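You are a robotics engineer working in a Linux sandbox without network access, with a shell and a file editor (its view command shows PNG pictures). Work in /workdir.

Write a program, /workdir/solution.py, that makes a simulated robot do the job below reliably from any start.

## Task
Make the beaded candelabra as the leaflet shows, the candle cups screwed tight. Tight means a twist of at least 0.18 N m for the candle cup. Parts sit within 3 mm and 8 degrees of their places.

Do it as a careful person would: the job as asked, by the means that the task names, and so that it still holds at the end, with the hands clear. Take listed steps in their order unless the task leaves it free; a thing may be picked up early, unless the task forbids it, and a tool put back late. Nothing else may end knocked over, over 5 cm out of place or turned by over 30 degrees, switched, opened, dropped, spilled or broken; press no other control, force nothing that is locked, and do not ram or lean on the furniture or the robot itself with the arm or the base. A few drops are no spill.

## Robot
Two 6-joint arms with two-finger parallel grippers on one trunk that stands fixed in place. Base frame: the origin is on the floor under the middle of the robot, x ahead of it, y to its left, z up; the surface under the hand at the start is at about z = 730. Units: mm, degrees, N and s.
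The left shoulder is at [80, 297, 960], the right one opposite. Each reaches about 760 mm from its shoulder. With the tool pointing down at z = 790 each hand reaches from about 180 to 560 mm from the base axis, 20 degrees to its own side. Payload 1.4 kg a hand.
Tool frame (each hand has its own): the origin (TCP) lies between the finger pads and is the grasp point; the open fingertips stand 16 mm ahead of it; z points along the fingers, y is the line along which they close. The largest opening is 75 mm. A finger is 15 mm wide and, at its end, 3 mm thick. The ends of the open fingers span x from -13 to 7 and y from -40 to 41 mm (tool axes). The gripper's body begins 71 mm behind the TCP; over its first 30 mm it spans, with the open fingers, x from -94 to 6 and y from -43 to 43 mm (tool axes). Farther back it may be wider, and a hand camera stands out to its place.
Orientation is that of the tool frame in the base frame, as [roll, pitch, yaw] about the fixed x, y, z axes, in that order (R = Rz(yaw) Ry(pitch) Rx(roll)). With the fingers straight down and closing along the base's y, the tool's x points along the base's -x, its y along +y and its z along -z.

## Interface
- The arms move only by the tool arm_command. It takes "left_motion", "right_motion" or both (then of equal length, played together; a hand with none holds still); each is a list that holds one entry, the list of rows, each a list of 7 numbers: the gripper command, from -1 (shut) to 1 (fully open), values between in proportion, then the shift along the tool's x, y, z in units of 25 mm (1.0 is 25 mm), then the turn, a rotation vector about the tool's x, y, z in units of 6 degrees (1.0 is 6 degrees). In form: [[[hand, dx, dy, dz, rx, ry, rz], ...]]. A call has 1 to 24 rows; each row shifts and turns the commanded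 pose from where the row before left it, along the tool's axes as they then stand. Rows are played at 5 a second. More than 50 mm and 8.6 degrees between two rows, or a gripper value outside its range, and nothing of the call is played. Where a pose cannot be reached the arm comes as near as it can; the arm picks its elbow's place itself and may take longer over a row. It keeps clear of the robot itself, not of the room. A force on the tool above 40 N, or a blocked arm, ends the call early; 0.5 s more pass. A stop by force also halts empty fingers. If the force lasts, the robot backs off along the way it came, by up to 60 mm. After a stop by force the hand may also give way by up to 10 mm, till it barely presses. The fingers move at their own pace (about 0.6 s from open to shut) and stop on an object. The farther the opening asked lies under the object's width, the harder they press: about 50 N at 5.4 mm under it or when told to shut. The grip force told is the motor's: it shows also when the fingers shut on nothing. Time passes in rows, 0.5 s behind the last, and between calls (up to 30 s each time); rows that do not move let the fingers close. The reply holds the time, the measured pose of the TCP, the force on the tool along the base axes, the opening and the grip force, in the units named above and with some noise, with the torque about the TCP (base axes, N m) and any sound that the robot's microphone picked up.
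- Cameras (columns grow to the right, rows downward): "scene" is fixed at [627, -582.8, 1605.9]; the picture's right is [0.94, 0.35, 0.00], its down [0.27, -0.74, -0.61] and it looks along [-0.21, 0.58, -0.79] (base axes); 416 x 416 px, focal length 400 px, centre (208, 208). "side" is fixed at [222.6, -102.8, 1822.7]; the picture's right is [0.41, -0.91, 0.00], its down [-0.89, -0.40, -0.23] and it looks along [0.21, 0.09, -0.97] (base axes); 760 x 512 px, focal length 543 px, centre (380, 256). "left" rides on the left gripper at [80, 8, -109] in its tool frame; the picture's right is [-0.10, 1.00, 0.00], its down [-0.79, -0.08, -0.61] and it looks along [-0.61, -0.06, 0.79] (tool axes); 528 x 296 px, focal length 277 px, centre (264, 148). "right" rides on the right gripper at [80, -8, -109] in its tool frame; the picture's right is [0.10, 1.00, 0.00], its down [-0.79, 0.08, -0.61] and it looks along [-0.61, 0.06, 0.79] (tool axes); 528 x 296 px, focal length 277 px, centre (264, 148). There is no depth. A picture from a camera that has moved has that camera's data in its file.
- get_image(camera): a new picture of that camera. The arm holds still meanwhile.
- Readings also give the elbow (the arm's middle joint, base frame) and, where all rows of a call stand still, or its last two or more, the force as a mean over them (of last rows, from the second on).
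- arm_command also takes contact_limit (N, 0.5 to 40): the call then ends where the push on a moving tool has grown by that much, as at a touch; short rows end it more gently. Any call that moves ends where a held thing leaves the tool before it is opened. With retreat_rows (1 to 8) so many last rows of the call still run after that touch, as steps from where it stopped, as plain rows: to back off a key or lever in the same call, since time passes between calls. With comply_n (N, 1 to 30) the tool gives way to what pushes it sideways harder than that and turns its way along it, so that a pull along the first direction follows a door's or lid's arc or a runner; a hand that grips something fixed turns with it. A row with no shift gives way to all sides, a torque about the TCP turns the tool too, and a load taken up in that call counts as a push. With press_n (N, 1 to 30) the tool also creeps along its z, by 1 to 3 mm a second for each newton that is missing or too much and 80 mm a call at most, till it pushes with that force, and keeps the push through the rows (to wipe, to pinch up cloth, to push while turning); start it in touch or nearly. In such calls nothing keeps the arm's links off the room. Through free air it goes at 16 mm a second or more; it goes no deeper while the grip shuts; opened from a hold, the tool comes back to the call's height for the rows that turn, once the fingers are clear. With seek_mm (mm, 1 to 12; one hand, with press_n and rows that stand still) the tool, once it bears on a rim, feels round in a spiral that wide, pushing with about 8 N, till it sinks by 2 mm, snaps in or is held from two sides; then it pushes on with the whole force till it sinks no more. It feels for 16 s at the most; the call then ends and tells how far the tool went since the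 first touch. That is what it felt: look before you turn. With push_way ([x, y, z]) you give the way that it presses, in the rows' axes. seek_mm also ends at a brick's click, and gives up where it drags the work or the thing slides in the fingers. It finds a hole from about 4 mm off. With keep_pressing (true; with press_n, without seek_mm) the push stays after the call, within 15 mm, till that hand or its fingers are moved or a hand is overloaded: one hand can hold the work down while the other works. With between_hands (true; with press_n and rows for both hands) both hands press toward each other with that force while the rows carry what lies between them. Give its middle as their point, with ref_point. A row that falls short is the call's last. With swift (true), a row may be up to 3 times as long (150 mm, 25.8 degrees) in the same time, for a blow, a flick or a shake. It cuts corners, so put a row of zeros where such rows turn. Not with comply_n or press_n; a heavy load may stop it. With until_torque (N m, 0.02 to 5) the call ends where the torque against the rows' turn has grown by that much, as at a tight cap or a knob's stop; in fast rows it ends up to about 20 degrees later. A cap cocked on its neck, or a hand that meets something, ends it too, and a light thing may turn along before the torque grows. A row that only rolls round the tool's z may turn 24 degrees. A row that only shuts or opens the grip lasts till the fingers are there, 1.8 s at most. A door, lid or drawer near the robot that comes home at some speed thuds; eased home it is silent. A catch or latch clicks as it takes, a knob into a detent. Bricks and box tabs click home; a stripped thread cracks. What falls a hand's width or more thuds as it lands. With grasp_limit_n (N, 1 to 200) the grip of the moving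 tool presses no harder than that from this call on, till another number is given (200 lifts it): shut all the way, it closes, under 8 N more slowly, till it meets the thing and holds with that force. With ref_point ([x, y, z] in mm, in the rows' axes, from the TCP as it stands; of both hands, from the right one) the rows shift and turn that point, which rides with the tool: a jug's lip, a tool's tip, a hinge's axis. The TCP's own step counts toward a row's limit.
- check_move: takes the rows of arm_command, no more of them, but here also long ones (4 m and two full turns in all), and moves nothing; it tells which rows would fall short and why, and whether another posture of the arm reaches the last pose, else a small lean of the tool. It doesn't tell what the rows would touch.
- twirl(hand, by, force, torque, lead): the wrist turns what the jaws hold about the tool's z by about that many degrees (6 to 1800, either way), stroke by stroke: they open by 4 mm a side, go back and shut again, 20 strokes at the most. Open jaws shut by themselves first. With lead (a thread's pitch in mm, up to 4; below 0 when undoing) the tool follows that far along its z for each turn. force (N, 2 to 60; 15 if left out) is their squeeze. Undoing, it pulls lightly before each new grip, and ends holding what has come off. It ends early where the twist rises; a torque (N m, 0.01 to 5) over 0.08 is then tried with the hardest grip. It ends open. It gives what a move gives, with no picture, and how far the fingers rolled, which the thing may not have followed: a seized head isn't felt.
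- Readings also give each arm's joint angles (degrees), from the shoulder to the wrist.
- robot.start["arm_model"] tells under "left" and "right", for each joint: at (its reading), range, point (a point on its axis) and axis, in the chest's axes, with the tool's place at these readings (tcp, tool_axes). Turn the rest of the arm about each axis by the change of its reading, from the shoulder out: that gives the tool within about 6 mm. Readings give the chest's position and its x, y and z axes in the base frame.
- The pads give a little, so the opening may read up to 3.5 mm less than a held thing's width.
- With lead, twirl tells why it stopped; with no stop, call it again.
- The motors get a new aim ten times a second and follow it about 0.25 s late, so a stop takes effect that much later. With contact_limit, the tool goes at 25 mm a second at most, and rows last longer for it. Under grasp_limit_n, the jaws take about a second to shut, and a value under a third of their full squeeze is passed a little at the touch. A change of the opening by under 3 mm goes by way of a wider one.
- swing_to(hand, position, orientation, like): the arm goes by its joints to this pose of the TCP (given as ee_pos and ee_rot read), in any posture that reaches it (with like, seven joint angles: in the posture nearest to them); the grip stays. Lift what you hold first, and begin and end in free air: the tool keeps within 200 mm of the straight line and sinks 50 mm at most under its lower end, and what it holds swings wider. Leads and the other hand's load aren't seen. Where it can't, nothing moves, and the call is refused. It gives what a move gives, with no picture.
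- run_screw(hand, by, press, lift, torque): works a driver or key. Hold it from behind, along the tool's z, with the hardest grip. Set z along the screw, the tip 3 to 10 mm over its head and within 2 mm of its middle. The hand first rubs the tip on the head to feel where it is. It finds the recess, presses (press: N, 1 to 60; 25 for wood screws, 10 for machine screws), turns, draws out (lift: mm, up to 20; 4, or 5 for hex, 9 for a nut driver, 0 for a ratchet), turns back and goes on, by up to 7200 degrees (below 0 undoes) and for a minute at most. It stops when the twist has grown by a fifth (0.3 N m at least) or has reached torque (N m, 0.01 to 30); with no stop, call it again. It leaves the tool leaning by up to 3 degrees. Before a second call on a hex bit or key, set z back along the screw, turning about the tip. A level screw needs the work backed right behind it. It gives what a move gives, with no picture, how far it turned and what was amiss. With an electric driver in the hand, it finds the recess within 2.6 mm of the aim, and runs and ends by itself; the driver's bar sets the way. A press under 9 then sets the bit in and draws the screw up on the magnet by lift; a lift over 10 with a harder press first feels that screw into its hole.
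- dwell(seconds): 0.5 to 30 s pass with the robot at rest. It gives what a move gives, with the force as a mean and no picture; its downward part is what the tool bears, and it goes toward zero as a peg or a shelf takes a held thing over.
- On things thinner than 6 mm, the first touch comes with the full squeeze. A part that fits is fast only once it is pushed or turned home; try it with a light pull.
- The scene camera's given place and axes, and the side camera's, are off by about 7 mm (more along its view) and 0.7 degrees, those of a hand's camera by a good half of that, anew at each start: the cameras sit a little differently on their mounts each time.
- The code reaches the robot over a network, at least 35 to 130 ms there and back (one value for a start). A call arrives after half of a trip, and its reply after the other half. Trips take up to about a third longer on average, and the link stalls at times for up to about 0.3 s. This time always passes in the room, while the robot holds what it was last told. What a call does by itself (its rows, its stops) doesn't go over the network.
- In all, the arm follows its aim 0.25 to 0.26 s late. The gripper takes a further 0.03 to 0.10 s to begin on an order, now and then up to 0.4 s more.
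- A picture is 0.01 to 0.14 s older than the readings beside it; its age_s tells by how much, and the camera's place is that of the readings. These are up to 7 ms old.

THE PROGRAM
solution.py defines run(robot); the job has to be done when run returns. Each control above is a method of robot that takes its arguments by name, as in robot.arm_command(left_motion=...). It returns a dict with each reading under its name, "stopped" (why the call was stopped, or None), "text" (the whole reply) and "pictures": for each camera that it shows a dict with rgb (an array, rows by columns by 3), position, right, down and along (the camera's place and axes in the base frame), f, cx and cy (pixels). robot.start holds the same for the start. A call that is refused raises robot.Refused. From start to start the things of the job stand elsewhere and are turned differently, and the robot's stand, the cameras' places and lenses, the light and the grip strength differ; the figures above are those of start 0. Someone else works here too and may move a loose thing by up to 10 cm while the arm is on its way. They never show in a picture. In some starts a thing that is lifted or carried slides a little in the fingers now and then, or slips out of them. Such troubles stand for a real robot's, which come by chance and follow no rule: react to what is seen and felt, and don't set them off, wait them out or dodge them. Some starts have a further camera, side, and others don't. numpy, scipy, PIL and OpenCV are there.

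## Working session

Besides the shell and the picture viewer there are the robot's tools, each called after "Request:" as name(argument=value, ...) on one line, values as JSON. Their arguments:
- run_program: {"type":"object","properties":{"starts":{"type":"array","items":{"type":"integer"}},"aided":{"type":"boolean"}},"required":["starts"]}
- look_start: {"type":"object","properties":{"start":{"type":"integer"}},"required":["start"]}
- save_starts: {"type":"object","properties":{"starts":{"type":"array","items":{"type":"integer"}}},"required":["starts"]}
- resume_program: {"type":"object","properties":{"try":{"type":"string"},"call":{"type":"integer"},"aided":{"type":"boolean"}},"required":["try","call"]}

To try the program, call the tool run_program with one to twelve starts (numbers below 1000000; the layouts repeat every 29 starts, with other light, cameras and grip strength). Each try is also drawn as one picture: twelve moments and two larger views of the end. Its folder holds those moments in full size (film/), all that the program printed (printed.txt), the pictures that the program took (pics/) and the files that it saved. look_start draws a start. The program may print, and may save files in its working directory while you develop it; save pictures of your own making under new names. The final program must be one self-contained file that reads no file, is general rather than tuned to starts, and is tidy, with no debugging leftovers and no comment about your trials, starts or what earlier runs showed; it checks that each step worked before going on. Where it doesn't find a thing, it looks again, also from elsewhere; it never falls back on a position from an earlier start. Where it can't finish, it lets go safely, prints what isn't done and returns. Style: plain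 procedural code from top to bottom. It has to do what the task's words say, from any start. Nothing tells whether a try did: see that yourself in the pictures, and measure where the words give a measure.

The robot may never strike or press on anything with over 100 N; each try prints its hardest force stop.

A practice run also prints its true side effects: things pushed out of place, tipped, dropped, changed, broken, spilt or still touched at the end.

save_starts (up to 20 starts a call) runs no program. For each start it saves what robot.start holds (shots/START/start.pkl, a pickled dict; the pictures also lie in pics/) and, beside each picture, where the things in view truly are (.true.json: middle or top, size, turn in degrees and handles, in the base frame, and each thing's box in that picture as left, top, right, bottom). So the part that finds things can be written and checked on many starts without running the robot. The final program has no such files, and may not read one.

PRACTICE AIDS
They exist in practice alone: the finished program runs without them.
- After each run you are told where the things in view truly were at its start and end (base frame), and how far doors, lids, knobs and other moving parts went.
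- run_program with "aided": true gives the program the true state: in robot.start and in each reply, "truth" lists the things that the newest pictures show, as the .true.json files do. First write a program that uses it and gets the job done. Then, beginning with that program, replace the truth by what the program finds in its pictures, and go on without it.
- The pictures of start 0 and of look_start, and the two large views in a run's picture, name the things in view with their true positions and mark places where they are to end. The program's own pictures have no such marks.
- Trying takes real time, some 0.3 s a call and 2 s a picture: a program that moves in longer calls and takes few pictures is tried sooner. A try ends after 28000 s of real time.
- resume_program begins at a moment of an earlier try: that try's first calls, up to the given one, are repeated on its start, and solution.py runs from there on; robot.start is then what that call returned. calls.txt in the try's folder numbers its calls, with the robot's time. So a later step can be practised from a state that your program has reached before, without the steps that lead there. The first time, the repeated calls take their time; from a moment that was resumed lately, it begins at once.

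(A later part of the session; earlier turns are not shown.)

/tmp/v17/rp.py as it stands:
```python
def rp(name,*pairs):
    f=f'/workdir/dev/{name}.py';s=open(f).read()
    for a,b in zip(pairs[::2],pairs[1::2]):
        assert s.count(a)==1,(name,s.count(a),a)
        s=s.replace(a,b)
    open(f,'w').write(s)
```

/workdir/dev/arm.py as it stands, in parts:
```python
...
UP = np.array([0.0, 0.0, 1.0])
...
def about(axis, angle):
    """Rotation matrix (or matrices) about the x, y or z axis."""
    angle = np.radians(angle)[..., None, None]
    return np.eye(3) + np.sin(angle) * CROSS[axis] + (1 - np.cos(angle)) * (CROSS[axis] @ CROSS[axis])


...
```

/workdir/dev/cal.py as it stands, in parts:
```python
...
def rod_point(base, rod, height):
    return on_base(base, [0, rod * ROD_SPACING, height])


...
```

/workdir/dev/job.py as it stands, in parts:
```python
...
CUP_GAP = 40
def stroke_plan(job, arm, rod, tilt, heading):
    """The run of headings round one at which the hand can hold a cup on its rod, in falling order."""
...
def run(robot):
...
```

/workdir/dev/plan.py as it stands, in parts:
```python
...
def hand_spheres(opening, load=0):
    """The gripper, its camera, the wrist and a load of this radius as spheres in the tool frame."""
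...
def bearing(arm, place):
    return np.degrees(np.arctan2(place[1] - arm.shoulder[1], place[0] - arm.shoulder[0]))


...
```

```bash
cd /workdir; cat dev/plan.py dev/sv.py
```

```text
# ---------------------------------------------------------------- keeping clear

def hand_spheres(opening, load=0):
    """The gripper, its camera, the wrist and a load of this radius as spheres in the tool frame."""
    spheres = [(87, 7, -119, 14), (87, -7, -119, 14), (1.5, 0, 10, load)] + [(x, 0, -122, 10) for x in (15, 38, 60)]
    spheres += [(x, y, z, 16) for x in (-79, -55, -32, -8) for y in (-28, 0, 28) for z in (-80, -95)]
    spheres += [(-44, 0, z, 42) for z in (-125, -160, -200, -240)]
    for z in (13, 8, 2, -5, -13, -22, -32, -44, -57):
        r = max(np.interp(z, [-56, -10, 15], [12, 3.5, 1]), 2)
        front = np.interp(z, [-38, -34, 15], [-60, -42, -5])
        for x in np.linspace(front + r, 6 - r, int((6 - front) / (2.2 * r)) + 1):
            spheres += [(x, side * (opening / 2 + r), z, r) for side in (1, -1)]
    spheres = np.array(spheres, float)
    return spheres[spheres[:, 3] > 0]


def stack_top(job, rod):
    return COLLAR_TOP + sum(2 * SHAPES[kind].half for kind in job.stacks[rod])


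def obstacles(job, but=None):
    """All that stands on the table but one part or one rod's stack, as upright rounded boxes:
    x, y, yaw, half length, half width, rounding and top."""
    def box(frame, x, y, *size):
        return *on_base(frame, [x, y, 0])[:2], frame[2], *size

    front, right, left = job.leaflet
    boxes = [box(job.tray, 0, 0, *TRAY, 0, TRAY_TOP), box(job.base, 0, 0, *BASE, 0, BASE_TOP)]
    for side in (1, -1):
        boxes.append(box(job.tray, side * (TRAY[0] - 2), 0, 2, TRAY[1], 0, RIM_TOP))
        boxes.append(box(job.tray, 0, side * (TRAY[1] - 2), TRAY[0], 2, 0, RIM_TOP))
    for back, top in ((0, 750), (12, 800), (25, 860), (40, 920), (55, 1040)):
        boxes.append(box(job.tray, front + back + 100, (left + right) / 2, 100, (left - right) / 2, 0, top))
    for rod, stack in job.stacks.items():
        boxes.append(box(job.base, 0, rod * ROD_SPACING, 0, 0, ROD_RADIUS, ROD_TIP[rod]))
        if rod != but and stack:
            radius = max(SHAPES[kind].radius for kind in stack)
            boxes.append(box(job.base, 0, rod * ROD_SPACING, 0, 0, radius, stack_top(job, rod)))
    for part in job.parts:
        if part is not but:
            form = SHAPES[part.kind]
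            radius = form.radius if abs(part.axis[2]) > 0.9 else np.hypot(form.radius, form.half)
            boxes.append((*part.centre[:2], 0, 0, 0, radius, part.centre[2] + rest_height(part.kind, -part.axis)))
    return np.array(boxes, float)


def clearance(poses, spheres, boxes):
    """For each pose of the tool, the least gap between its spheres and the boxes or the bounds of the work space."""
    p, R = (np.array(column) for column in zip(*poses))
    x, y, z = np.moveaxis(p[:, None] + spheres[:, :3] @ np.swapaxes(R, 1, 2), -1, 0)
    gaps = np.where(z < 930, np.minimum(x - 140, 570 - np.abs(y)), 100)
    for bx, by, yaw, length, breadth, rounding, top in boxes:
        c, s = np.cos(np.radians(yaw)), np.sin(np.radians(yaw))
        beside = np.hypot(np.maximum(np.abs(c * (x - bx) + s * (y - by)) - length, 0),
                          np.maximum(np.abs(c * (y - by) - s * (x - bx)) - breadth, 0))
        gaps = np.minimum(gaps, np.hypot(np.maximum(beside - rounding, 0), np.maximum(z - top, 0)))
    return (gaps - spheres[:, 3]).min(-1)


def bearing(arm, place):
    return np.degrees(np.arctan2(place[1] - arm.shoulder[1], place[0] - arm.shoulder[0]))


def raised(arm, q):
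    """Joint readings for the same attitude above everything, drawn back as far as the reach demands."""
    p, R = true_pose(arm, q, arm.errors)
    inward = about(2, bearing(arm, p))[:, 0]
    ways = (joints_for(arm, np.append(p[:2], max(p[2], height)) - back * inward, R)
            for height in (965, 900, 850) for back in range(0, 160, 25))
    return next((way for way in ways if way is not None), q)


def travel(job, arm, q, load=0):
    """Swing to joint readings by the first route that keeps clear, else by the clearest."""
    start, spheres, boxes = inverse(arm, *arm.aim), hand_spheres(width(arm), load), obstacles(job)
    first, last = raised(arm, start), raised(arm, q)
    routes = []
    for stops in ([q], [(start + first) / 2, q], [(q + last) / 2, q], [first, q], [last, q], [first, last, q]):
        path = np.concatenate([np.linspace(a, b, 25) for a, b in zip([start] + stops, stops)])
        p, R = true_pose(arm, path, arm.errors)
        gaps = np.minimum(clearance(zip(p, R), spheres, boxes), p[:, 2] - TABLE - 15)
        gone = np.append(0, np.cumsum(np.linalg.norm(np.diff(p, axis=0), axis=1)))
        wanted = np.minimum(30, np.minimum(gaps[0] - 4 + 0.15 * gone, gaps[-1] - 4 + 0.15 * (gone[-1] - gone)))
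        routes.append((min((gaps - wanted).min(), 0), stops))
        if routes[-1][0] == 0:
            break
    for stop in max(routes, key=lambda route: route[0])[1]:
        halt = swing(arm, stop)
        if halt:
            return halt
    return None


# ---------------------------------------------------------------- choosing how to take and bring a part

# The leaflet's steps, as parts and their rods.
STEPS = [("blue", 1), ("blue", -1), ("green", 0), ("white", 1), ("white", -1), ("white", 0),
         ("orange", 1), ("orange", -1), ("red", 0), ("orange", 0), ("red", 0), ("blue", 0),
         ("dish", 1), ("dish", -1), ("dish", 0), ("cup", 1), ("cup", -1), ("cup", 0)]
ROD_NAMES = {1: "left", 0: "middle", -1: "right"}
CUP_SEAT = 7.5
STEADY_ELBOW = 40
# Places that both hands reach well.
SPOTS = np.array([[x, y, 0.0] for x in range(310, 480, 20) for y in range(-200, 201, 25)])
TILTS = (20, 26, 32, 38, 43, 47, 50, 53, 56)
BACK_TILTS = (-40, -33)
HEADING_STEPS = (0, 12, -12, 24, -24, 36, -36, 50, -50, 65, -65, 80, -80)


def jaw_gap(kind):
    return 2 * SHAPES[kind].radius + 15


def grip_offset(kind, axis, tilt, lift=0):
    """Where a part's middle lies from the TCP, in the axes of a tool of heading 0 that keeps its fingertips and
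    camera off the floor, and lift mm more; None if the pads can't reach down to it so."""
    c, s = np.cos(np.radians(tilt)), np.sin(np.radians(tilt))
    hold = SHAPES[kind].hold * axis
    tips = 15.5 * c + 6.5 * abs(s)
    height = max(tips + 1.5, 87 * s - 119 * c + 16) + lift - rest_height(kind, axis) - hold[2]
    if height - tips > 2:
        return None
    depth = np.clip((height - 1.5 * s) / c, 7, 12.5)
    lower_edge = np.clip(max(height - 1.5 * s - depth * c, 0) / s, -3, 3)
    offset = attitude(0, tilt) @ [1.5 + lower_edge, 0, depth]
    offset[2] = min(offset[2], -height)
    return offset - hold


def grasp_pose(part, heading, tilt, lift):
    offset = grip_offset(part.kind, part.axis @ about(2, heading), tilt, lift)
    return None if offset is None else (part.centre - about(2, heading) @ offset, attitude(heading, tilt))


def hover_pose(p, R):
    return p + 40 * UP - np.clip(room_behind(p, R) - 10, 0, 15) * ahead_of(R), R


def tried_in_vain(job, pose):
    return sum(np.linalg.norm(pose[0] - p) < 20 and np.abs(pose[1] - R).max() < 0.15 for p, R in job.failed_poses)


def effort(job, pose, tilt, swerve, gap):
    """A cost for a way of holding the tool: steep or flat, turned aside, close to other things, or tried in vain."""
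    nearness = max(12 - gap, 0) ** 2 / 25 + 30 * (gap < 0.5)
    return abs(tilt - 35) / 12 + (swerve / 40) ** 2 + nearness + 2 * tried_in_vain(job, pose)


def reachable(arm, poses, elbow=0):
    """Whether the arm can take all these poses, with its elbow bent at least so far."""
    return all(q is not None and q[2] > elbow for q in (joints_for(arm, p, R, margin=1) for p, R in poses))


def stretch(arm, pose):
    """Degrees by which the elbow is too straight at a pose to hold the hand steady."""
    q = joints_for(arm, *pose) if inverse(arm, *pose)[2] < 70 else arm.middle
    return STEADY_ELBOW if q is None else max(STEADY_ELBOW - q[2], 0)


def grasps(job, arm, part, tilt, headings, lifts):
    """Ways of this arm to take a part at a tilt, the cheapest first."""
    boxes = obstacles(job, but=part)
    boxes = boxes[boxes[:, -1] > ground(job, part.centre)[0] + 1]
    radial = bearing(arm, part.centre)
    ways = [SimpleNamespace(arm=arm, part=part, heading=heading, tilt=tilt, lift=lift,
                            pose=grasp_pose(part, heading, tilt, lift))
            for heading in headings for lift in lifts]
    ways = [way for way in ways if way.pose and within_limits(inverse(arm, *way.pose), -3)]
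    if not ways:
        return
    spheres = hand_spheres(jaw_gap(part.kind))
    gaps = np.minimum(clearance([way.pose for way in ways], spheres, boxes),
                      clearance([hover_pose(*way.pose) for way in ways], spheres, boxes))
    for way, gap in zip(ways, gaps):
        strain = max(tilt - 47, 0) ** 2 / 15 + stretch(arm, way.pose) / 3
        way.cost = effort(job, way.pose, tilt, (way.heading - radial + 180) % 360 - 180, gap) + strain + way.lift / 2
    for way in sorted(ways, key=lambda way: way.cost):
        if way.cost < 30 and reachable(arm, [way.pose, hover_pose(*way.pose)]):
            yield way


def seat_height(job, kind, rod):
    """Height of a part's middle once it is in its place."""
    return ROD_TIP[rod] + CUP_SEAT if kind == "cup" else stack_top(job, rod) + SHAPES[kind].half


def rod_pose(job, rod, height, heading, tilt, offset):
    return rod_point(job.base, rod, height) - about(2, heading) @ offset, attitude(heading, tilt)


def threading(job, arm, kind, rod, tilt):
    """The cheapest way of this arm to bring a part held at this tilt down a rod, or None."""
    offset, radial = grip_offset(kind, UP, tilt), bearing(arm, rod_point(job.base, rod, 0))
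    if offset is None:
        return None
    top = ROD_TIP[rod] + SHAPES[kind].half
    heights = (top + 14, top, max(top - 25, seat_height(job, kind, rod)))
    spheres, boxes, ways = hand_spheres(jaw_gap(kind)), obstacles(job, but=rod), []
    for swerve in HEADING_STEPS[:9]:
        poses = [rod_pose(job, rod, height, radial + swerve, tilt, offset) for height in heights]
        if kind == "cup":
            poses.append(rod_pose(job, rod, heights[-1], radial + swerve - 40, tilt, offset))
        if within_limits(inverse(arm, *poses[0]), -3):
            cost = effort(job, poses[0], tilt, swerve, clearance(poses, spheres, boxes).min() + 2)
            ways.append(SimpleNamespace(heading=radial + swerve, poses=poses, cost=cost))
    ways = sorted((way for way in ways if way.cost < 30), key=lambda way: way.cost)
    return next((way for way in ways if reachable(arm, way.poses, STEADY_ELBOW)), None)


def awkwardness(kind, axis):
    """A cost for letting a part go with this axis: it comes to stand, lies, stands on its head, or tumbles."""
    lean = lean_of(kind, axis)
    if lean < (10 if kind == "cup" else 20):
        return lean / 8
    if abs(lean - 90) < 10:
        return 15 + abs(lean - 90) / 8
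    return 30 if lean > 170 else 60


def plan_direct(job, kind, rod):
    """The cheapest way to take a standing part of this kind straight to the rod, or None."""
    plans = []
    for arm, tilt in itertools.product(job.arms, TILTS):
        onto = threading(job, arm, kind, rod, tilt)
        for part in job.parts if onto else []:
            if part.kind == kind and lean_of(kind, part.axis) < 10:
                headings = bearing(arm, part.centre) + np.array(HEADING_STEPS)
                way = next(grasps(job, arm, part, tilt, headings, (0, 5) if SHAPES[kind].hold > 2 else (0,)), None)
                if way:
                    way.onto, way.cost = onto, way.cost + 2 * part.failures
                    plans.append((way.cost + onto.cost + 0.5 * (arm is not job.busy) - rod * part.centre[1] / 100, way))
    return min(plans, key=lambda plan: plan[0], default=(0, None))[1]


def plan_shift(job, parts):
    """The cheapest way to take one of these parts in order to stand it up or bring it nearer, or None."""
    plans = []
    for part, arm in itertools.product(parts, job.arms):
        lying = abs(part.axis[2]) < 0.85
        headings = bearing(arm, part.centre) + np.arange(-84, 85, 6)
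        if lying:
            headings = np.degrees(np.arctan2(part.axis[1], part.axis[0])) + np.array([0, 90, 180, 270])
        for tilt in TILTS + BACK_TILTS:
            ways = grasps(job, arm, part, tilt, headings, (0, 2, 5, 8, 11, 13.5))
            for way in itertools.islice(ways, 4 if lying else 1):
                held = part.axis @ way.pose[1]
                way.cost += 2 * part.failures + min(awkwardness(part.kind, attitude(0, other) @ held)
                                                    for other in TILTS[:-2] + BACK_TILTS)
                way.onto = None
                plans.append(way)
    return min(plans, key=lambda way: way.cost, default=None)


def plan_take(job, kind, rod):
    """How to take the next part for a rod: straight there, unless it is much safer to bring it nearer first."""
    direct = plan_direct(job, kind, rod)
    if direct is None:
        return plan_shift(job, [part for part in job.parts if part.kind == kind])
    remote = np.linalg.norm(SPOTS - direct.part.centre * [1, 1, 0], axis=1).min() > 40
    shift = plan_shift(job, [direct.part]) if remote and direct.cost > 4 else None
    return shift if shift and shift.cost + 4 < direct.cost else direct


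def rake_poses(arm, part, tilt, roll, beyond):
    """Poses in which shut fingertips hover over a part, press on its top beyond its middle, and have drawn it in."""
    heading = bearing(arm, part.centre)
    R, outward = attitude(heading, tilt) @ about(2, roll), about(2, heading)[:, 0]
    toe = [0.5, 0, 15.5] - np.clip(3 * R[2], -1, 1) * [5.5, 2.5, 0]
    top = rest_height(part.kind, -part.axis)
    press = min(2 * top - 4, 12)
    p = part.centre + (top - press) * UP + beyond * outward - R @ toe
    path = ((press + 24, 12), (press + 6, 0), (0, 0), (0, 20), (0, 45), (40, 50))
    return [(p + up * UP - back * outward, R) for up, back in path]


def plan_rake(job, parts):
    """The best way to draw in one of these parts that lies far from both arms, or None."""
    ways = []
    for part, arm in itertools.product(parts, job.arms):
        distance = np.hypot(*(part.centre - arm.shoulder)[:2])
        if min(np.hypot(*(part.centre - other.shoulder)[:2]) for other in job.arms) < 630 or distance > 780:
            continue
        spheres, boxes = hand_spheres(0), np.vstack([obstacles(job, but=part), [0, 0, 0, 2000, 2000, 0, TABLE]])
        beyonds = (-6, -13) if part.kind == "dish" else (16, 12, 8, 4, 0, -4)
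        for style in itertools.product(range(46, 75, 4), (0, 40, -40, 65, -65, 90, -90), beyonds):
            poses = rake_poses(arm, part, *style)
            gap = clearance(poses, spheres, boxes).min() if reachable(arm, poses, 22) else 0
            if gap > 1:
                strain = stretch(arm, poses[2]) / 5 + tried_in_vain(job, poses[2])
                cost = strain + style[0] / 20 + abs(style[1]) / 90 - style[2] / 3 + distance / 50 - min(gap, 6) / 3
                ways.append(SimpleNamespace(arm=arm, part=part, style=style, cost=cost))
    return min(ways, key=lambda way: way.cost, default=None)


def hemmed_in(job, part):
    """Whether the growing stacks would bar the way to a part before its turn comes."""
    last = max(index for index, (kind, _) in enumerate(STEPS) if kind == part.kind)
    stacks = {rod: [kind for kind, other in STEPS[:last] if other == rod] for rod in ROD_TIP}
    later = SimpleNamespace(**{**vars(job), "stacks": stacks, "parts": [part]})
    ways = (way for arm in job.arms for tilt in TILTS
            for way in grasps(later, arm, part, tilt, bearing(arm, part.centre) + np.array(HEADING_STEPS), (0, 5)))
    return not any(way.cost < 7 for way in ways)


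def plan_put(job, arm, held):
    """The best pose in which to set the held part down within both arms' reach, or None."""
    spots = [spot for spot in SPOTS if ground(job, spot)[1] > 38
             and all(np.hypot(*(spot - part.centre)[:2]) > 60 for part in job.parts)]
    ways = []
    for tilt in sorted({*TILTS[:-2], *BACK_TILTS, min(held.tilt, 53)}):
        cost = awkwardness(held.kind, attitude(0, tilt) @ held.axis)
        for spot, swerve in itertools.product(spots, range(-90, 91, 30)):
            R = attitude(bearing(arm, spot) + swerve, tilt)
            # A part that comes to lie is best stood up later if its foot points away from a shoulder.
            foot = -R @ held.axis
            away = np.array([foot @ about(2, bearing(other, spot))[:, 0] for other in job.arms])
            askew = 1 - (away if SHAPES[held.kind].colour == "brass" else np.abs(away)).max()
            ways.append((cost + 8 * askew * (abs(foot[2]) < 0.5) + (swerve / 60) ** 2 + abs(spot[1]) / 80
                         + abs(spot[0] - 390) / 150, spot, R))
    spheres, boxes = hand_spheres(jaw_gap(held.kind)), obstacles(job)
    for _, spot, R in sorted(ways, key=lambda way: way[0]):
        floor = ground(job, spot)[0]
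        pose = (spot + (floor + rest_height(held.kind, R @ held.axis)) * UP - R @ held.centre, R)
        poses = [pose, hover_pose(*pose)]
        if reachable(arm, poses) and clearance(poses, spheres, boxes[boxes[:, -1] > floor + 1]).min() > 6:
            return pose
    return None


# ---------------------------------------------------------------- looking

# Looks over the table by the left hand (mirrored for the right): swing and reach
# from the shoulder, height, heading and tilt.
SURVEY = [(25, 250, 960, 18, 0), (12, 430, 950, 20, 18), (15, 430, 900, -35, 25), (0, 460, 950, -55, 24),
          (-3, 500, 960, 2, 24), (-25, 490, 960, -5, 22), (-44, 470, 960, -2, 26), (-32, 390, 960, -32, 6),
          (-28, 360, 880, -25, 32), (-12, 320, 880, 14, 20), (-45, 290, 950, -62, 0), (-15, 230, 950, -10, 0),
          (10, 300, 930, -60, 0)]
OUTSKIRTS = [(35, 380, 950, 50, 10), (20, 490, 950, 20, 25), (-15, 520, 960, -45, 35), (-60, 260, 940, -110, 0),
             (-20, 200, 900, -80, 0)]
PARKED = (22, 290, 960, 22, 5)
THREAD = [(2.7, -12), (2.7, -1), (1.7, 0)]


def station(arm, swing_angle, reach, height, heading, tilt):
    p = about(2, swing_angle * arm.side) @ [reach, 0, height] + arm.shoulder * [1, 1, 0]
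    return inverse(arm, p, attitude(heading * arm.side, tilt))


def survey(job, shift):
    """Views of the whole table from both hands; shift varies the places they are taken from."""
    views = []
    for arm in job.arms:
        swing(arm, station(arm, *PARKED))
    for arm in job.arms:
        for stop in SURVEY:
            swing(arm, station(arm, *np.add(stop, [4 * shift, -15 * shift, 5 * shift, 8 * shift, 0])))
            views.append(take_view(arm))
        swing(arm, station(arm, *PARKED))
    return views


def engage(job, arm):
    """Give the table to this arm, and park the other."""
    if job.busy and job.busy is not arm:
        travel(job, job.busy, station(job.busy, *PARKED))
    job.busy = arm


def candelabra_hulls(job, camera, base=None):
    """Hulls of the collars, the rods and all that is on them."""
    hulls, base = [], job.base if base is None else base
    for rod, stack in job.stacks.items():
        height = COLLAR_TOP
        hulls += hulls_of(camera, SHAPES["collar"].solids, rod_point(base, rod, height - SHAPES["collar"].half))
        for kind in stack:
            middle = ROD_TIP[rod] + CUP_SEAT if kind == "cup" else height + SHAPES[kind].half
            hulls += hulls_of(camera, SHAPES[kind].solids, rod_point(base, rod, middle))
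            height = middle + SHAPES[kind].half
        if "dish" not in stack:
            shank = [(ROD_RADIUS, min(height - ROD_TIP[rod], -13)), (ROD_RADIUS, -12)]
            hulls += hulls_of(camera, [shank, THREAD], rod_point(base, rod, ROD_TIP[rod]))
    return hulls


def missing(job):
    """How many parts of each kind are neither on a rod nor known to lie somewhere."""
    have = [part.kind for part in job.parts] + [kind for stack in job.stacks.values() for kind in stack]
    return {kind: count - have.count(kind) for kind, count in NEEDED.items() if count > have.count(kind)}


def stations_for(job, place, stops):
    """Both arms' joint readings for these stops, first those from which a place shows best."""
    def remoteness(stop):
        camera = camera_pose(*stop, stop[0].errors)
        aside = (np.abs(project(camera, place) - [PRINCIPAL[0], 70]) / [PRINCIPAL[0], 90]).max()
        return np.linalg.norm(place - camera[0]) + 300 * max(aside, 0.5) + 60 * (stop[0] is not job.busy)

    return sorted(((arm, station(arm, *stop)) for arm in job.arms for stop in stops), key=remoteness)


def views_from(job, stations):
    views = []
    for arm, q in sorted(stations, key=lambda stop: (stop[0] is not job.busy, stop[1][0])):
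        engage(job, arm)
        travel(job, arm, q, load=24)
        views.append(take_view(arm))
    return views


def search(job, near):
    """Look for the missing parts, first from where a place shows best, then from everywhere else."""
    stations, views = stations_for(job, near, SURVEY), []
    for arm in job.arms:
        arm.grip = 1.0
    for batch in (stations[:3], stations[3:8], stations[8:], stations_for(job, near, OUTSKIRTS)):
        for view in views_from(job, batch):
            for hull in candelabra_hulls(job, view.camera):
                blot(view, project(view.camera, hull))
            views.append(view)
        find_parts(job, views, missing(job), any_lie=True)
        if not missing(job):
            return


def regain_base(job, arm):
    """Look down on the base with this hand, and follow it if it has been moved far."""
    stations = stations_for(job, rod_point(job.base, 0, BASE_TOP), [stop for stop in SURVEY if stop[2] >= 950])
    views = views_from(job, [stop for stop in stations if stop[0] is arm][:4])
    trial = SimpleNamespace(**{**vars(job), "base": find_base(views)})
    if trial.base is not None and see_base(trial, views) > 0.3 and np.abs(trial.base - job.base).max() > 6:
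        job.base = trial.base


def look_closely(job, arm, part):
    """The part as the hand's camera now shows it, near where it was last seen; None if it isn't there."""
    seen = identify(job, [take_view(arm)], part.kind, part.centre, part.axis)
    if seen is None or seen.score < (0.35 if letdowns(job, part.centre) else 0.5):
        job.letdowns.append(part.centre)
        return None
    guess = np.append(part.centre[:2], seen.centre[2])
    spread = 3 if np.linalg.norm(seen.centre - guess) < 12 else 50
    seen.centre, seen.failures = fuse(seen.sightings, guess, [spread, spread, 2]), part.failures
    return seen


def held_hulls(view, held):
    p, R = view.tool
    return hulls_of(view.camera, SHAPES[held.kind].solids, p + R @ held.centre, R @ held.axis)


def see_held(view, held):
    """Correct where the held part sits in the tool frame, and its axis. Tells how sure the picture is of it."""
    p, R = view.tool
    centre, axis = p + R @ held.centre, R @ held.axis
    leans = [lean * way for lean in (15, 30, 50) for way in CIRCLE[::6] @ about(2, heading_of(R)).T]
    doubt = 0.15 if held.kind == "white" else 0.05
    tries = [(axis, 3, 0), (axis, 10, doubt / 2)] + [(turn(lean) @ axis, 10, doubt) for lean in leans]
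    if held.kind in ROUND:
        hole = hole_axis(view, held.kind, centre)
        tries += [(hole, 10, doubt)] * int(abs(hole @ axis) < 0.95)
    tries = [(match(view, held.kind, centre, other, reach), other, cost) for other, reach, cost in tries]
    tries = [(found[0] - cost, found[1], other, cost) for found, other, cost in tries if found]
    if not tries:
        return 0
    score, place, axis, slid = max(tries, key=lambda trial: trial[0])
    points, ways = (np.concatenate(column) for column in zip(*outline(view.camera, held.kind, place, axis)))
    directions = frame_of((place - view.camera[0]) / np.linalg.norm(place - view.camera[0])).T
    motions = np.concatenate([slides(points, directions), spins(points, place, np.eye(3)[:2])])
    step = fit_edges(view, points, ways, motions, [3, 3, 3, 6, 6] if slid else [3, 3, 1.5, 2, 2])[0]
    held.centre, held.axis = (place + step[:3] @ directions - p) @ R, turn([*step[3:], 0]) @ axis @ R
    return score


def see_rod(job, view, rod, covers):
    """Where a rod's tip is as this view shows the candelabra, and how sure the picture is of it."""
    tip = rod_point(job.base, rod, ROD_TIP[rod])
    points, ways = silhouette(view.camera, candelabra_hulls(job, view.camera), covers)
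    pixels, normals = drawn(view.camera, points, ways)
    shifts = shifts_within(10)
    scores = edge_score(view, pixels[:, None] + shifts, normals, sample(view.free, pixels[:, None] + shifts))
    move = shifted(view, tip, shifts[scores.argmax()]) - tip
    motions = np.concatenate([slides(points), spins(points, tip)])
    step = fit_edges(view, points + move, ways, motions, [1, 1, 1, 0.2, 0.2, 0.4])[0]
    return tip + move + step[:3], scores.max()


def see_base(job, views, covers=()):
    """Follow the base, which forces on the rods can shift and turn, if these views show it a little off."""
    def best_near(base, steps):
        shifts = np.array([(x, y, 0) for x in steps for y in steps])
        scores = np.zeros((len(steps), len(shifts)))
        for view in views:
            points, ways = silhouette(view.camera, candelabra_hulls(job, view.camera, base), covers)
            normals, local = drawn(view.camera, points, ways)[1], off_base(base, points)
            for row, yaw in zip(scores, steps):
                pixels = project(view.camera, on_base(base + yaw * UP, local)[:, None] + shifts)
                row += edge_score(view, pixels, normals, sample(view.free, pixels)) / len(views)
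        yaw, shift = np.unravel_index(scores.argmax(), scores.shape)
        return scores.max(), base + shifts[shift] + steps[yaw] * UP

    score, base = best_near(best_near(job.base, np.linspace(-15, 15, 21))[1], np.linspace(-3, 3, 13))
    if score > max(0.35, 1.1 * best_near(job.base, np.linspace(-1, 1, 5))[0]):
        job.base = base
    return score


def height_seen(job, view, kind, rod):
    """How far above its place a part shows on a rod, or None if it doesn't show there."""
    seat = seat_height(job, kind, rod)
    heights = np.arange(seat, ROD_TIP[rod] + SHAPES[kind].half, 4)
    found = [match(view, kind, rod_point(job.base, rod, height)) for height in heights]
    score, centre = max((trial for trial in found if trial), key=lambda trial: trial[0], default=(0, None))
    return centre[2] - seat if score > 0.35 else None
```

```bash
cd /workdir; mkdir -p dev/old/v18; cp dev/{arm,mov,vis,cal,plan,sv,job}.py dev/old/v18/; cd dev; cat rp.py; python3 - <<'E'
from rp import rp
rp('arm','import itertools\n','''"""Assembles the beaded candelabra: calibrates both arms by their cameras, finds the parts, threads them on the rods
in the leaflet's order and screws the cups tight. Units are mm, degrees and N."""
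import itertools
''',
'''    swing = np.arctan2(w[1], w[0])
    M = about(2, -np.degrees(swing)) @ R''','''    slew = np.arctan2(w[1], w[0])
    M = about(2, -np.degrees(slew)) @ R''','np.degrees([swing, lift','np.degrees([slew, lift')
rp('job','for p, R in poses[2:-1]:','for p, _ in poses[2:-1]:',
'"""The run of headings round one at which the hand can hold a cup on its rod, in falling order."""','"""The arc of headings round one at which the hand can hold a cup on its rod, in falling order."""',
'spheres, boxes, run = hand_spheres(CUP_GAP)','spheres, boxes, arc = hand_spheres(CUP_GAP)',
'run.append(heading + 8 * way * count)','arc.append(heading + 8 * way * count)',
'return sorted(run, reverse=True)','return sorted(arc, reverse=True)',
'''        run = stroke_plan(job, arm, rod, tilt, bearing(arm, rod_point(job.base, rod, 0)))
        return len(run) +''','''        arc = stroke_plan(job, arm, rod, tilt, bearing(arm, rod_point(job.base, rod, 0)))
        return len(arc) +''',
'''        run = stroke_plan(job, arm, rod, tilt, radial)
        if len(run) < 4:''','''        arc = stroke_plan(job, arm, rod, tilt, radial)
        if len(arc) < 4:''',
'run[(len(run) // 2 + 2 * misses) % len(run)]','arc[(len(arc) // 2 + 2 * misses) % len(arc)]',
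'run[(len(run) - 4) // 2 if firm else 0]','arc[(len(arc) - 4) // 2 if firm else 0]',
'turned + run[0] - run[-1] < 1200','turned + arc[0] - arc[-1] < 1200',
'place - 2 * UP, run[-1], tilt','place - 2 * UP, arc[-1], tilt')
E
cd ..; grep -n "\brun\b" dev/job.py; python3 dev/mk.py dbg; cat dev/dbg.py
```

```text
def rp(name,*pairs):
    f=f'/workdir/dev/{name}.py';s=open(f).read()
    for a,b in zip(pairs[::2],pairs[1::2]):
        assert s.count(a)==1,(name,s.count(a),a)
        s=s.replace(a,b)
    open(f,'w').write(s)
428:def run(robot):
1960 lines


# ======== development logging
import pickle,sys,time,traceback,copy
np.set_printoptions(precision=1,suppress=True,linewidth=220,sign=' ')
LOG=[];CALLS=[];FILE=open('out.txt','w');STATE=SimpleNamespace(t=0,job=None,n=0,truth=None)
NAME={'blue':'blue','gree':'green','red ':'red','oran':'orange','whit':'white','drip':'dish','cand':'cup'}
def say(*a): print(f'{STATE.t:6.1f} #{STATE.n}',*a,file=FILE,flush=True)
class Spy:
    def __init__(s,robot): s.robot=robot;s.start=robot.start;s.Refused=robot.Refused
    def arm_command(s,**k):
        r=s.robot.arm_command(**k);STATE.t=r['time'];STATE.n+=1
        extra=[l for l in r['text'].split('\n') if not l.startswith(('left','right','time','chest','stopped','stops so far'))]
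        if extra: say('TEXT',extra)
        return r
    def get_image(s,**k):
        r=s.robot.get_image(**k);STATE.n+=1;STATE.truth=r.get('truth');STATE.pic=r['pictures'][k['camera']];return r
def true_of(kind,c):
    T=[x for x in STATE.truth or [] if NAME.get(x['name'][:4])==kind]
    x=min(T,key=lambda x:np.linalg.norm(x['centre']-c),default=None)
    return '' if x is None or np.linalg.norm(x['centre']-c)>40 else f"err {c-x['centre']} tilt {x['tilt']}"
def snap(job):
    if job is None or not hasattr(job,'parts'): return None
    return dict(base=job.base,tray=job.tray,leaflet=job.leaflet,stacks=copy.deepcopy(job.stacks),parts=[(p.kind,p.centre.copy(),p.axis.copy()) for p in job.parts])
def wrap(name,after):
    f=globals()[name]
    def g(*a,**k):
        r=f(*a,**k);after(r,*a,**k);return r
    globals()[name]=g
def caller(): 
    f=sys._getframe(1);o=[]
    while f: 
        if f.f_code.co_name not in('g','<lambda>','a_play','a_view','line','swing','follow','<genexpr>','<listcomp>'): o.append(f.f_code.co_name)
        f=f.f_back
    return '<'.join(o[:2])
def a_play(r,arm,poses,**k):
    n=arm.name;CALLS.append(dict(who=caller(),name=n,aim=inverse(arm,*arm.aim),goal=inverse(arm,*poses[-1]) if poses else None,q=joints_now(arm),F=arm.reply[n+'_wrist_force'],M=arm.reply[n+'_moment'],w=width(arm),g=arm.reply[n+'_grip_force'],t=STATE.t,stop=r,k=k))
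    if r: say('  stop',caller(),r[:95],'p',pose_now(arm)[0],'F',arm.reply[n+'_wrist_force'],'w',width(arm))
def a_view(v,arm):
    LOG.append(dict(who=caller(),name=arm.name,pic={k:(cv2.imencode('.png',x)[1] if k=='rgb' else x) for k,x in STATE.pic.items()},w=v.opening,errors=arm.errors,truth=STATE.truth,job=snap(STATE.job),t=STATE.t));v.index=len(LOG)-1
def a_cal(r,job,views):
    STATE.job=job;say('calibrated',r,snap(job) and (job.base,job.leaflet,missing(job),[(p.kind,round(float(p.score),2)) for p in job.parts[-3:]]));[say('  ',a.errors) for a in job.arms]
def a_plan(w,job,kind,*rod):
    say('PLAN',w.part.kind if w else (kind if rod else len(kind)),rod,w and f'{w.arm.name} {w.part.centre} h{w.heading:.0f} t{w.tilt} lift {w.lift} cost {w.cost:.1f} onto {w.onto and round(w.onto.heading)}')
def a_look(r,job,arm,part): say(f' look v{len(LOG)-1}',r and f'{r.score:.2f} moved {r.centre-part.centre} axis {r.axis} {true_of(r.kind,r.centre)}')
def a_close(r,arm,part,p,R): say(f' close v{len(LOG)-1} {r}',(pose_now(arm)[0]-p)@about(2,heading_of(R)),true_of(part.kind,part.centre),f'elbow {joints_now(arm)[2]:.0f}')
def a_take(r,job,way): say(' take',r and f'{r.centre} w {width(way.arm)}',[(c['w'],c['g']) for c in CALLS[-4:] if c['who'].startswith('shut')])
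def a_held(r,view,held):
    p,R=view.tool;say(f' held v{view.index} {r:.2f}',held.centre,'lean',np.degrees((R@held.axis)[:2]),true_of(held.kind,p+R@held.centre))
def a_rod(r,job,view,rod,covers):
    d=r[0]-rod_point(job.base,rod,ROD_TIP[rod]);say(f' rod {r[1]:.2f}',d,'hl',d@about(2,heading_of(view.tool[1])));STATE.tip=r[0]
def a_feel(r,arm,kind,foot,tip,probe):
    p,R=pose_now(arm);say(f' FEEL {kind} {bool(r)}',(p+R@foot-tip)@about(2,heading_of(R)),'F',arm.reply[arm.name+'_wrist_force'])
def a_turn(r,arm,place,heading,tilt,offset,pace=8,**k):
    if k: p,R=pose_now(arm);say(f' stroke t{tilt} to {heading:.0f} at {heading_of(R):.0f}',p+about(2,heading_of(R))@offset-place,'F',arm.reply[arm.name+'_wrist_force'],'M',arm.reply[arm.name+'_moment'],width(arm))
def a_seen(r,job,view,kind,rod): say(f' seen v{view.index} {(match(view,kind,rod_point(job.base,rod,seat_height(job,kind,rod)+(r or 0))) or [0])[0]:.2f}',r and round(r,1),true_of(kind,rod_point(job.base,rod,seat_height(job,kind,rod))))
for n,f in dict(play=a_play,take_view=a_view,calibrate=a_cal,plan_direct=a_plan,plan_shift=a_plan,look_closely=a_look,take=a_take,close_in=a_close,see_held=a_held,see_rod=a_rod,feel_for_tip=a_feel,see_base=lambda r,job,views,covers=():say(f" base v{views[0].index} x{len(views)} {r:.2f}",job.base,job.base-job.tray),turn_cup=a_turn,height_seen=a_seen,
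    search=lambda r,job,near:say('SEARCHED',near,missing(job),[(p.kind,p.centre,p.axis,round(float(getattr(p,'score',0)),2)) for p in job.parts[-1:]]),
    plan_put=lambda r,job,arm,held:say('PUT',r and (r[0],round(heading_of(r[1])),r[1]@held.axis)),
    see_cup=lambda r,job,arm,rod,place:say(f' cup v{len(LOG)-1}',None if r is None else (r-rod_point(job.base,rod,seat_height(job,'cup',rod)),(r-place)@about(2,heading_of(arm.aim[1])))),
    tighten=lambda r,arm,*a:say('TIGHTEN',r,[c['M'][2] for c in CALLS[-10:] if c['who'].startswith('tighten')]),
    plan_rake=lambda w,job,parts:say('RAKE',w and (w.arm.name,w.part.kind,w.part.centre,w.part.axis,w.style,round(w.cost,1),true_of(w.part.kind,w.part.centre))),
    caught=lambda r,arm:say(' CAUGHT',r,trailing(arm)),
    regain_base=lambda r,job,arm:say('REGAIN',job.base,job.base-job.tray),
    screw=lambda r,*a:say('SCREWED',r),fit_part=lambda r,job,kind,rod:say('== FIT',kind,rod,r,f'cpu {time.process_time():.0f}')).items(): wrap(n,f)
real_run=run
def run(robot):
    try: experiment(Spy(robot))
    except Exception: say(traceback.format_exc());print(traceback.format_exc()[-300:])
    finally: pickle.dump(dict(views=LOG,calls=CALLS,start={k:v for k,v in robot.start.items() if k!='truth'}),open('log.pkl','wb'));print('end',STATE.t,STATE.job and STATE.job.stacks)
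def experiment(robot): real_run(robot)
```

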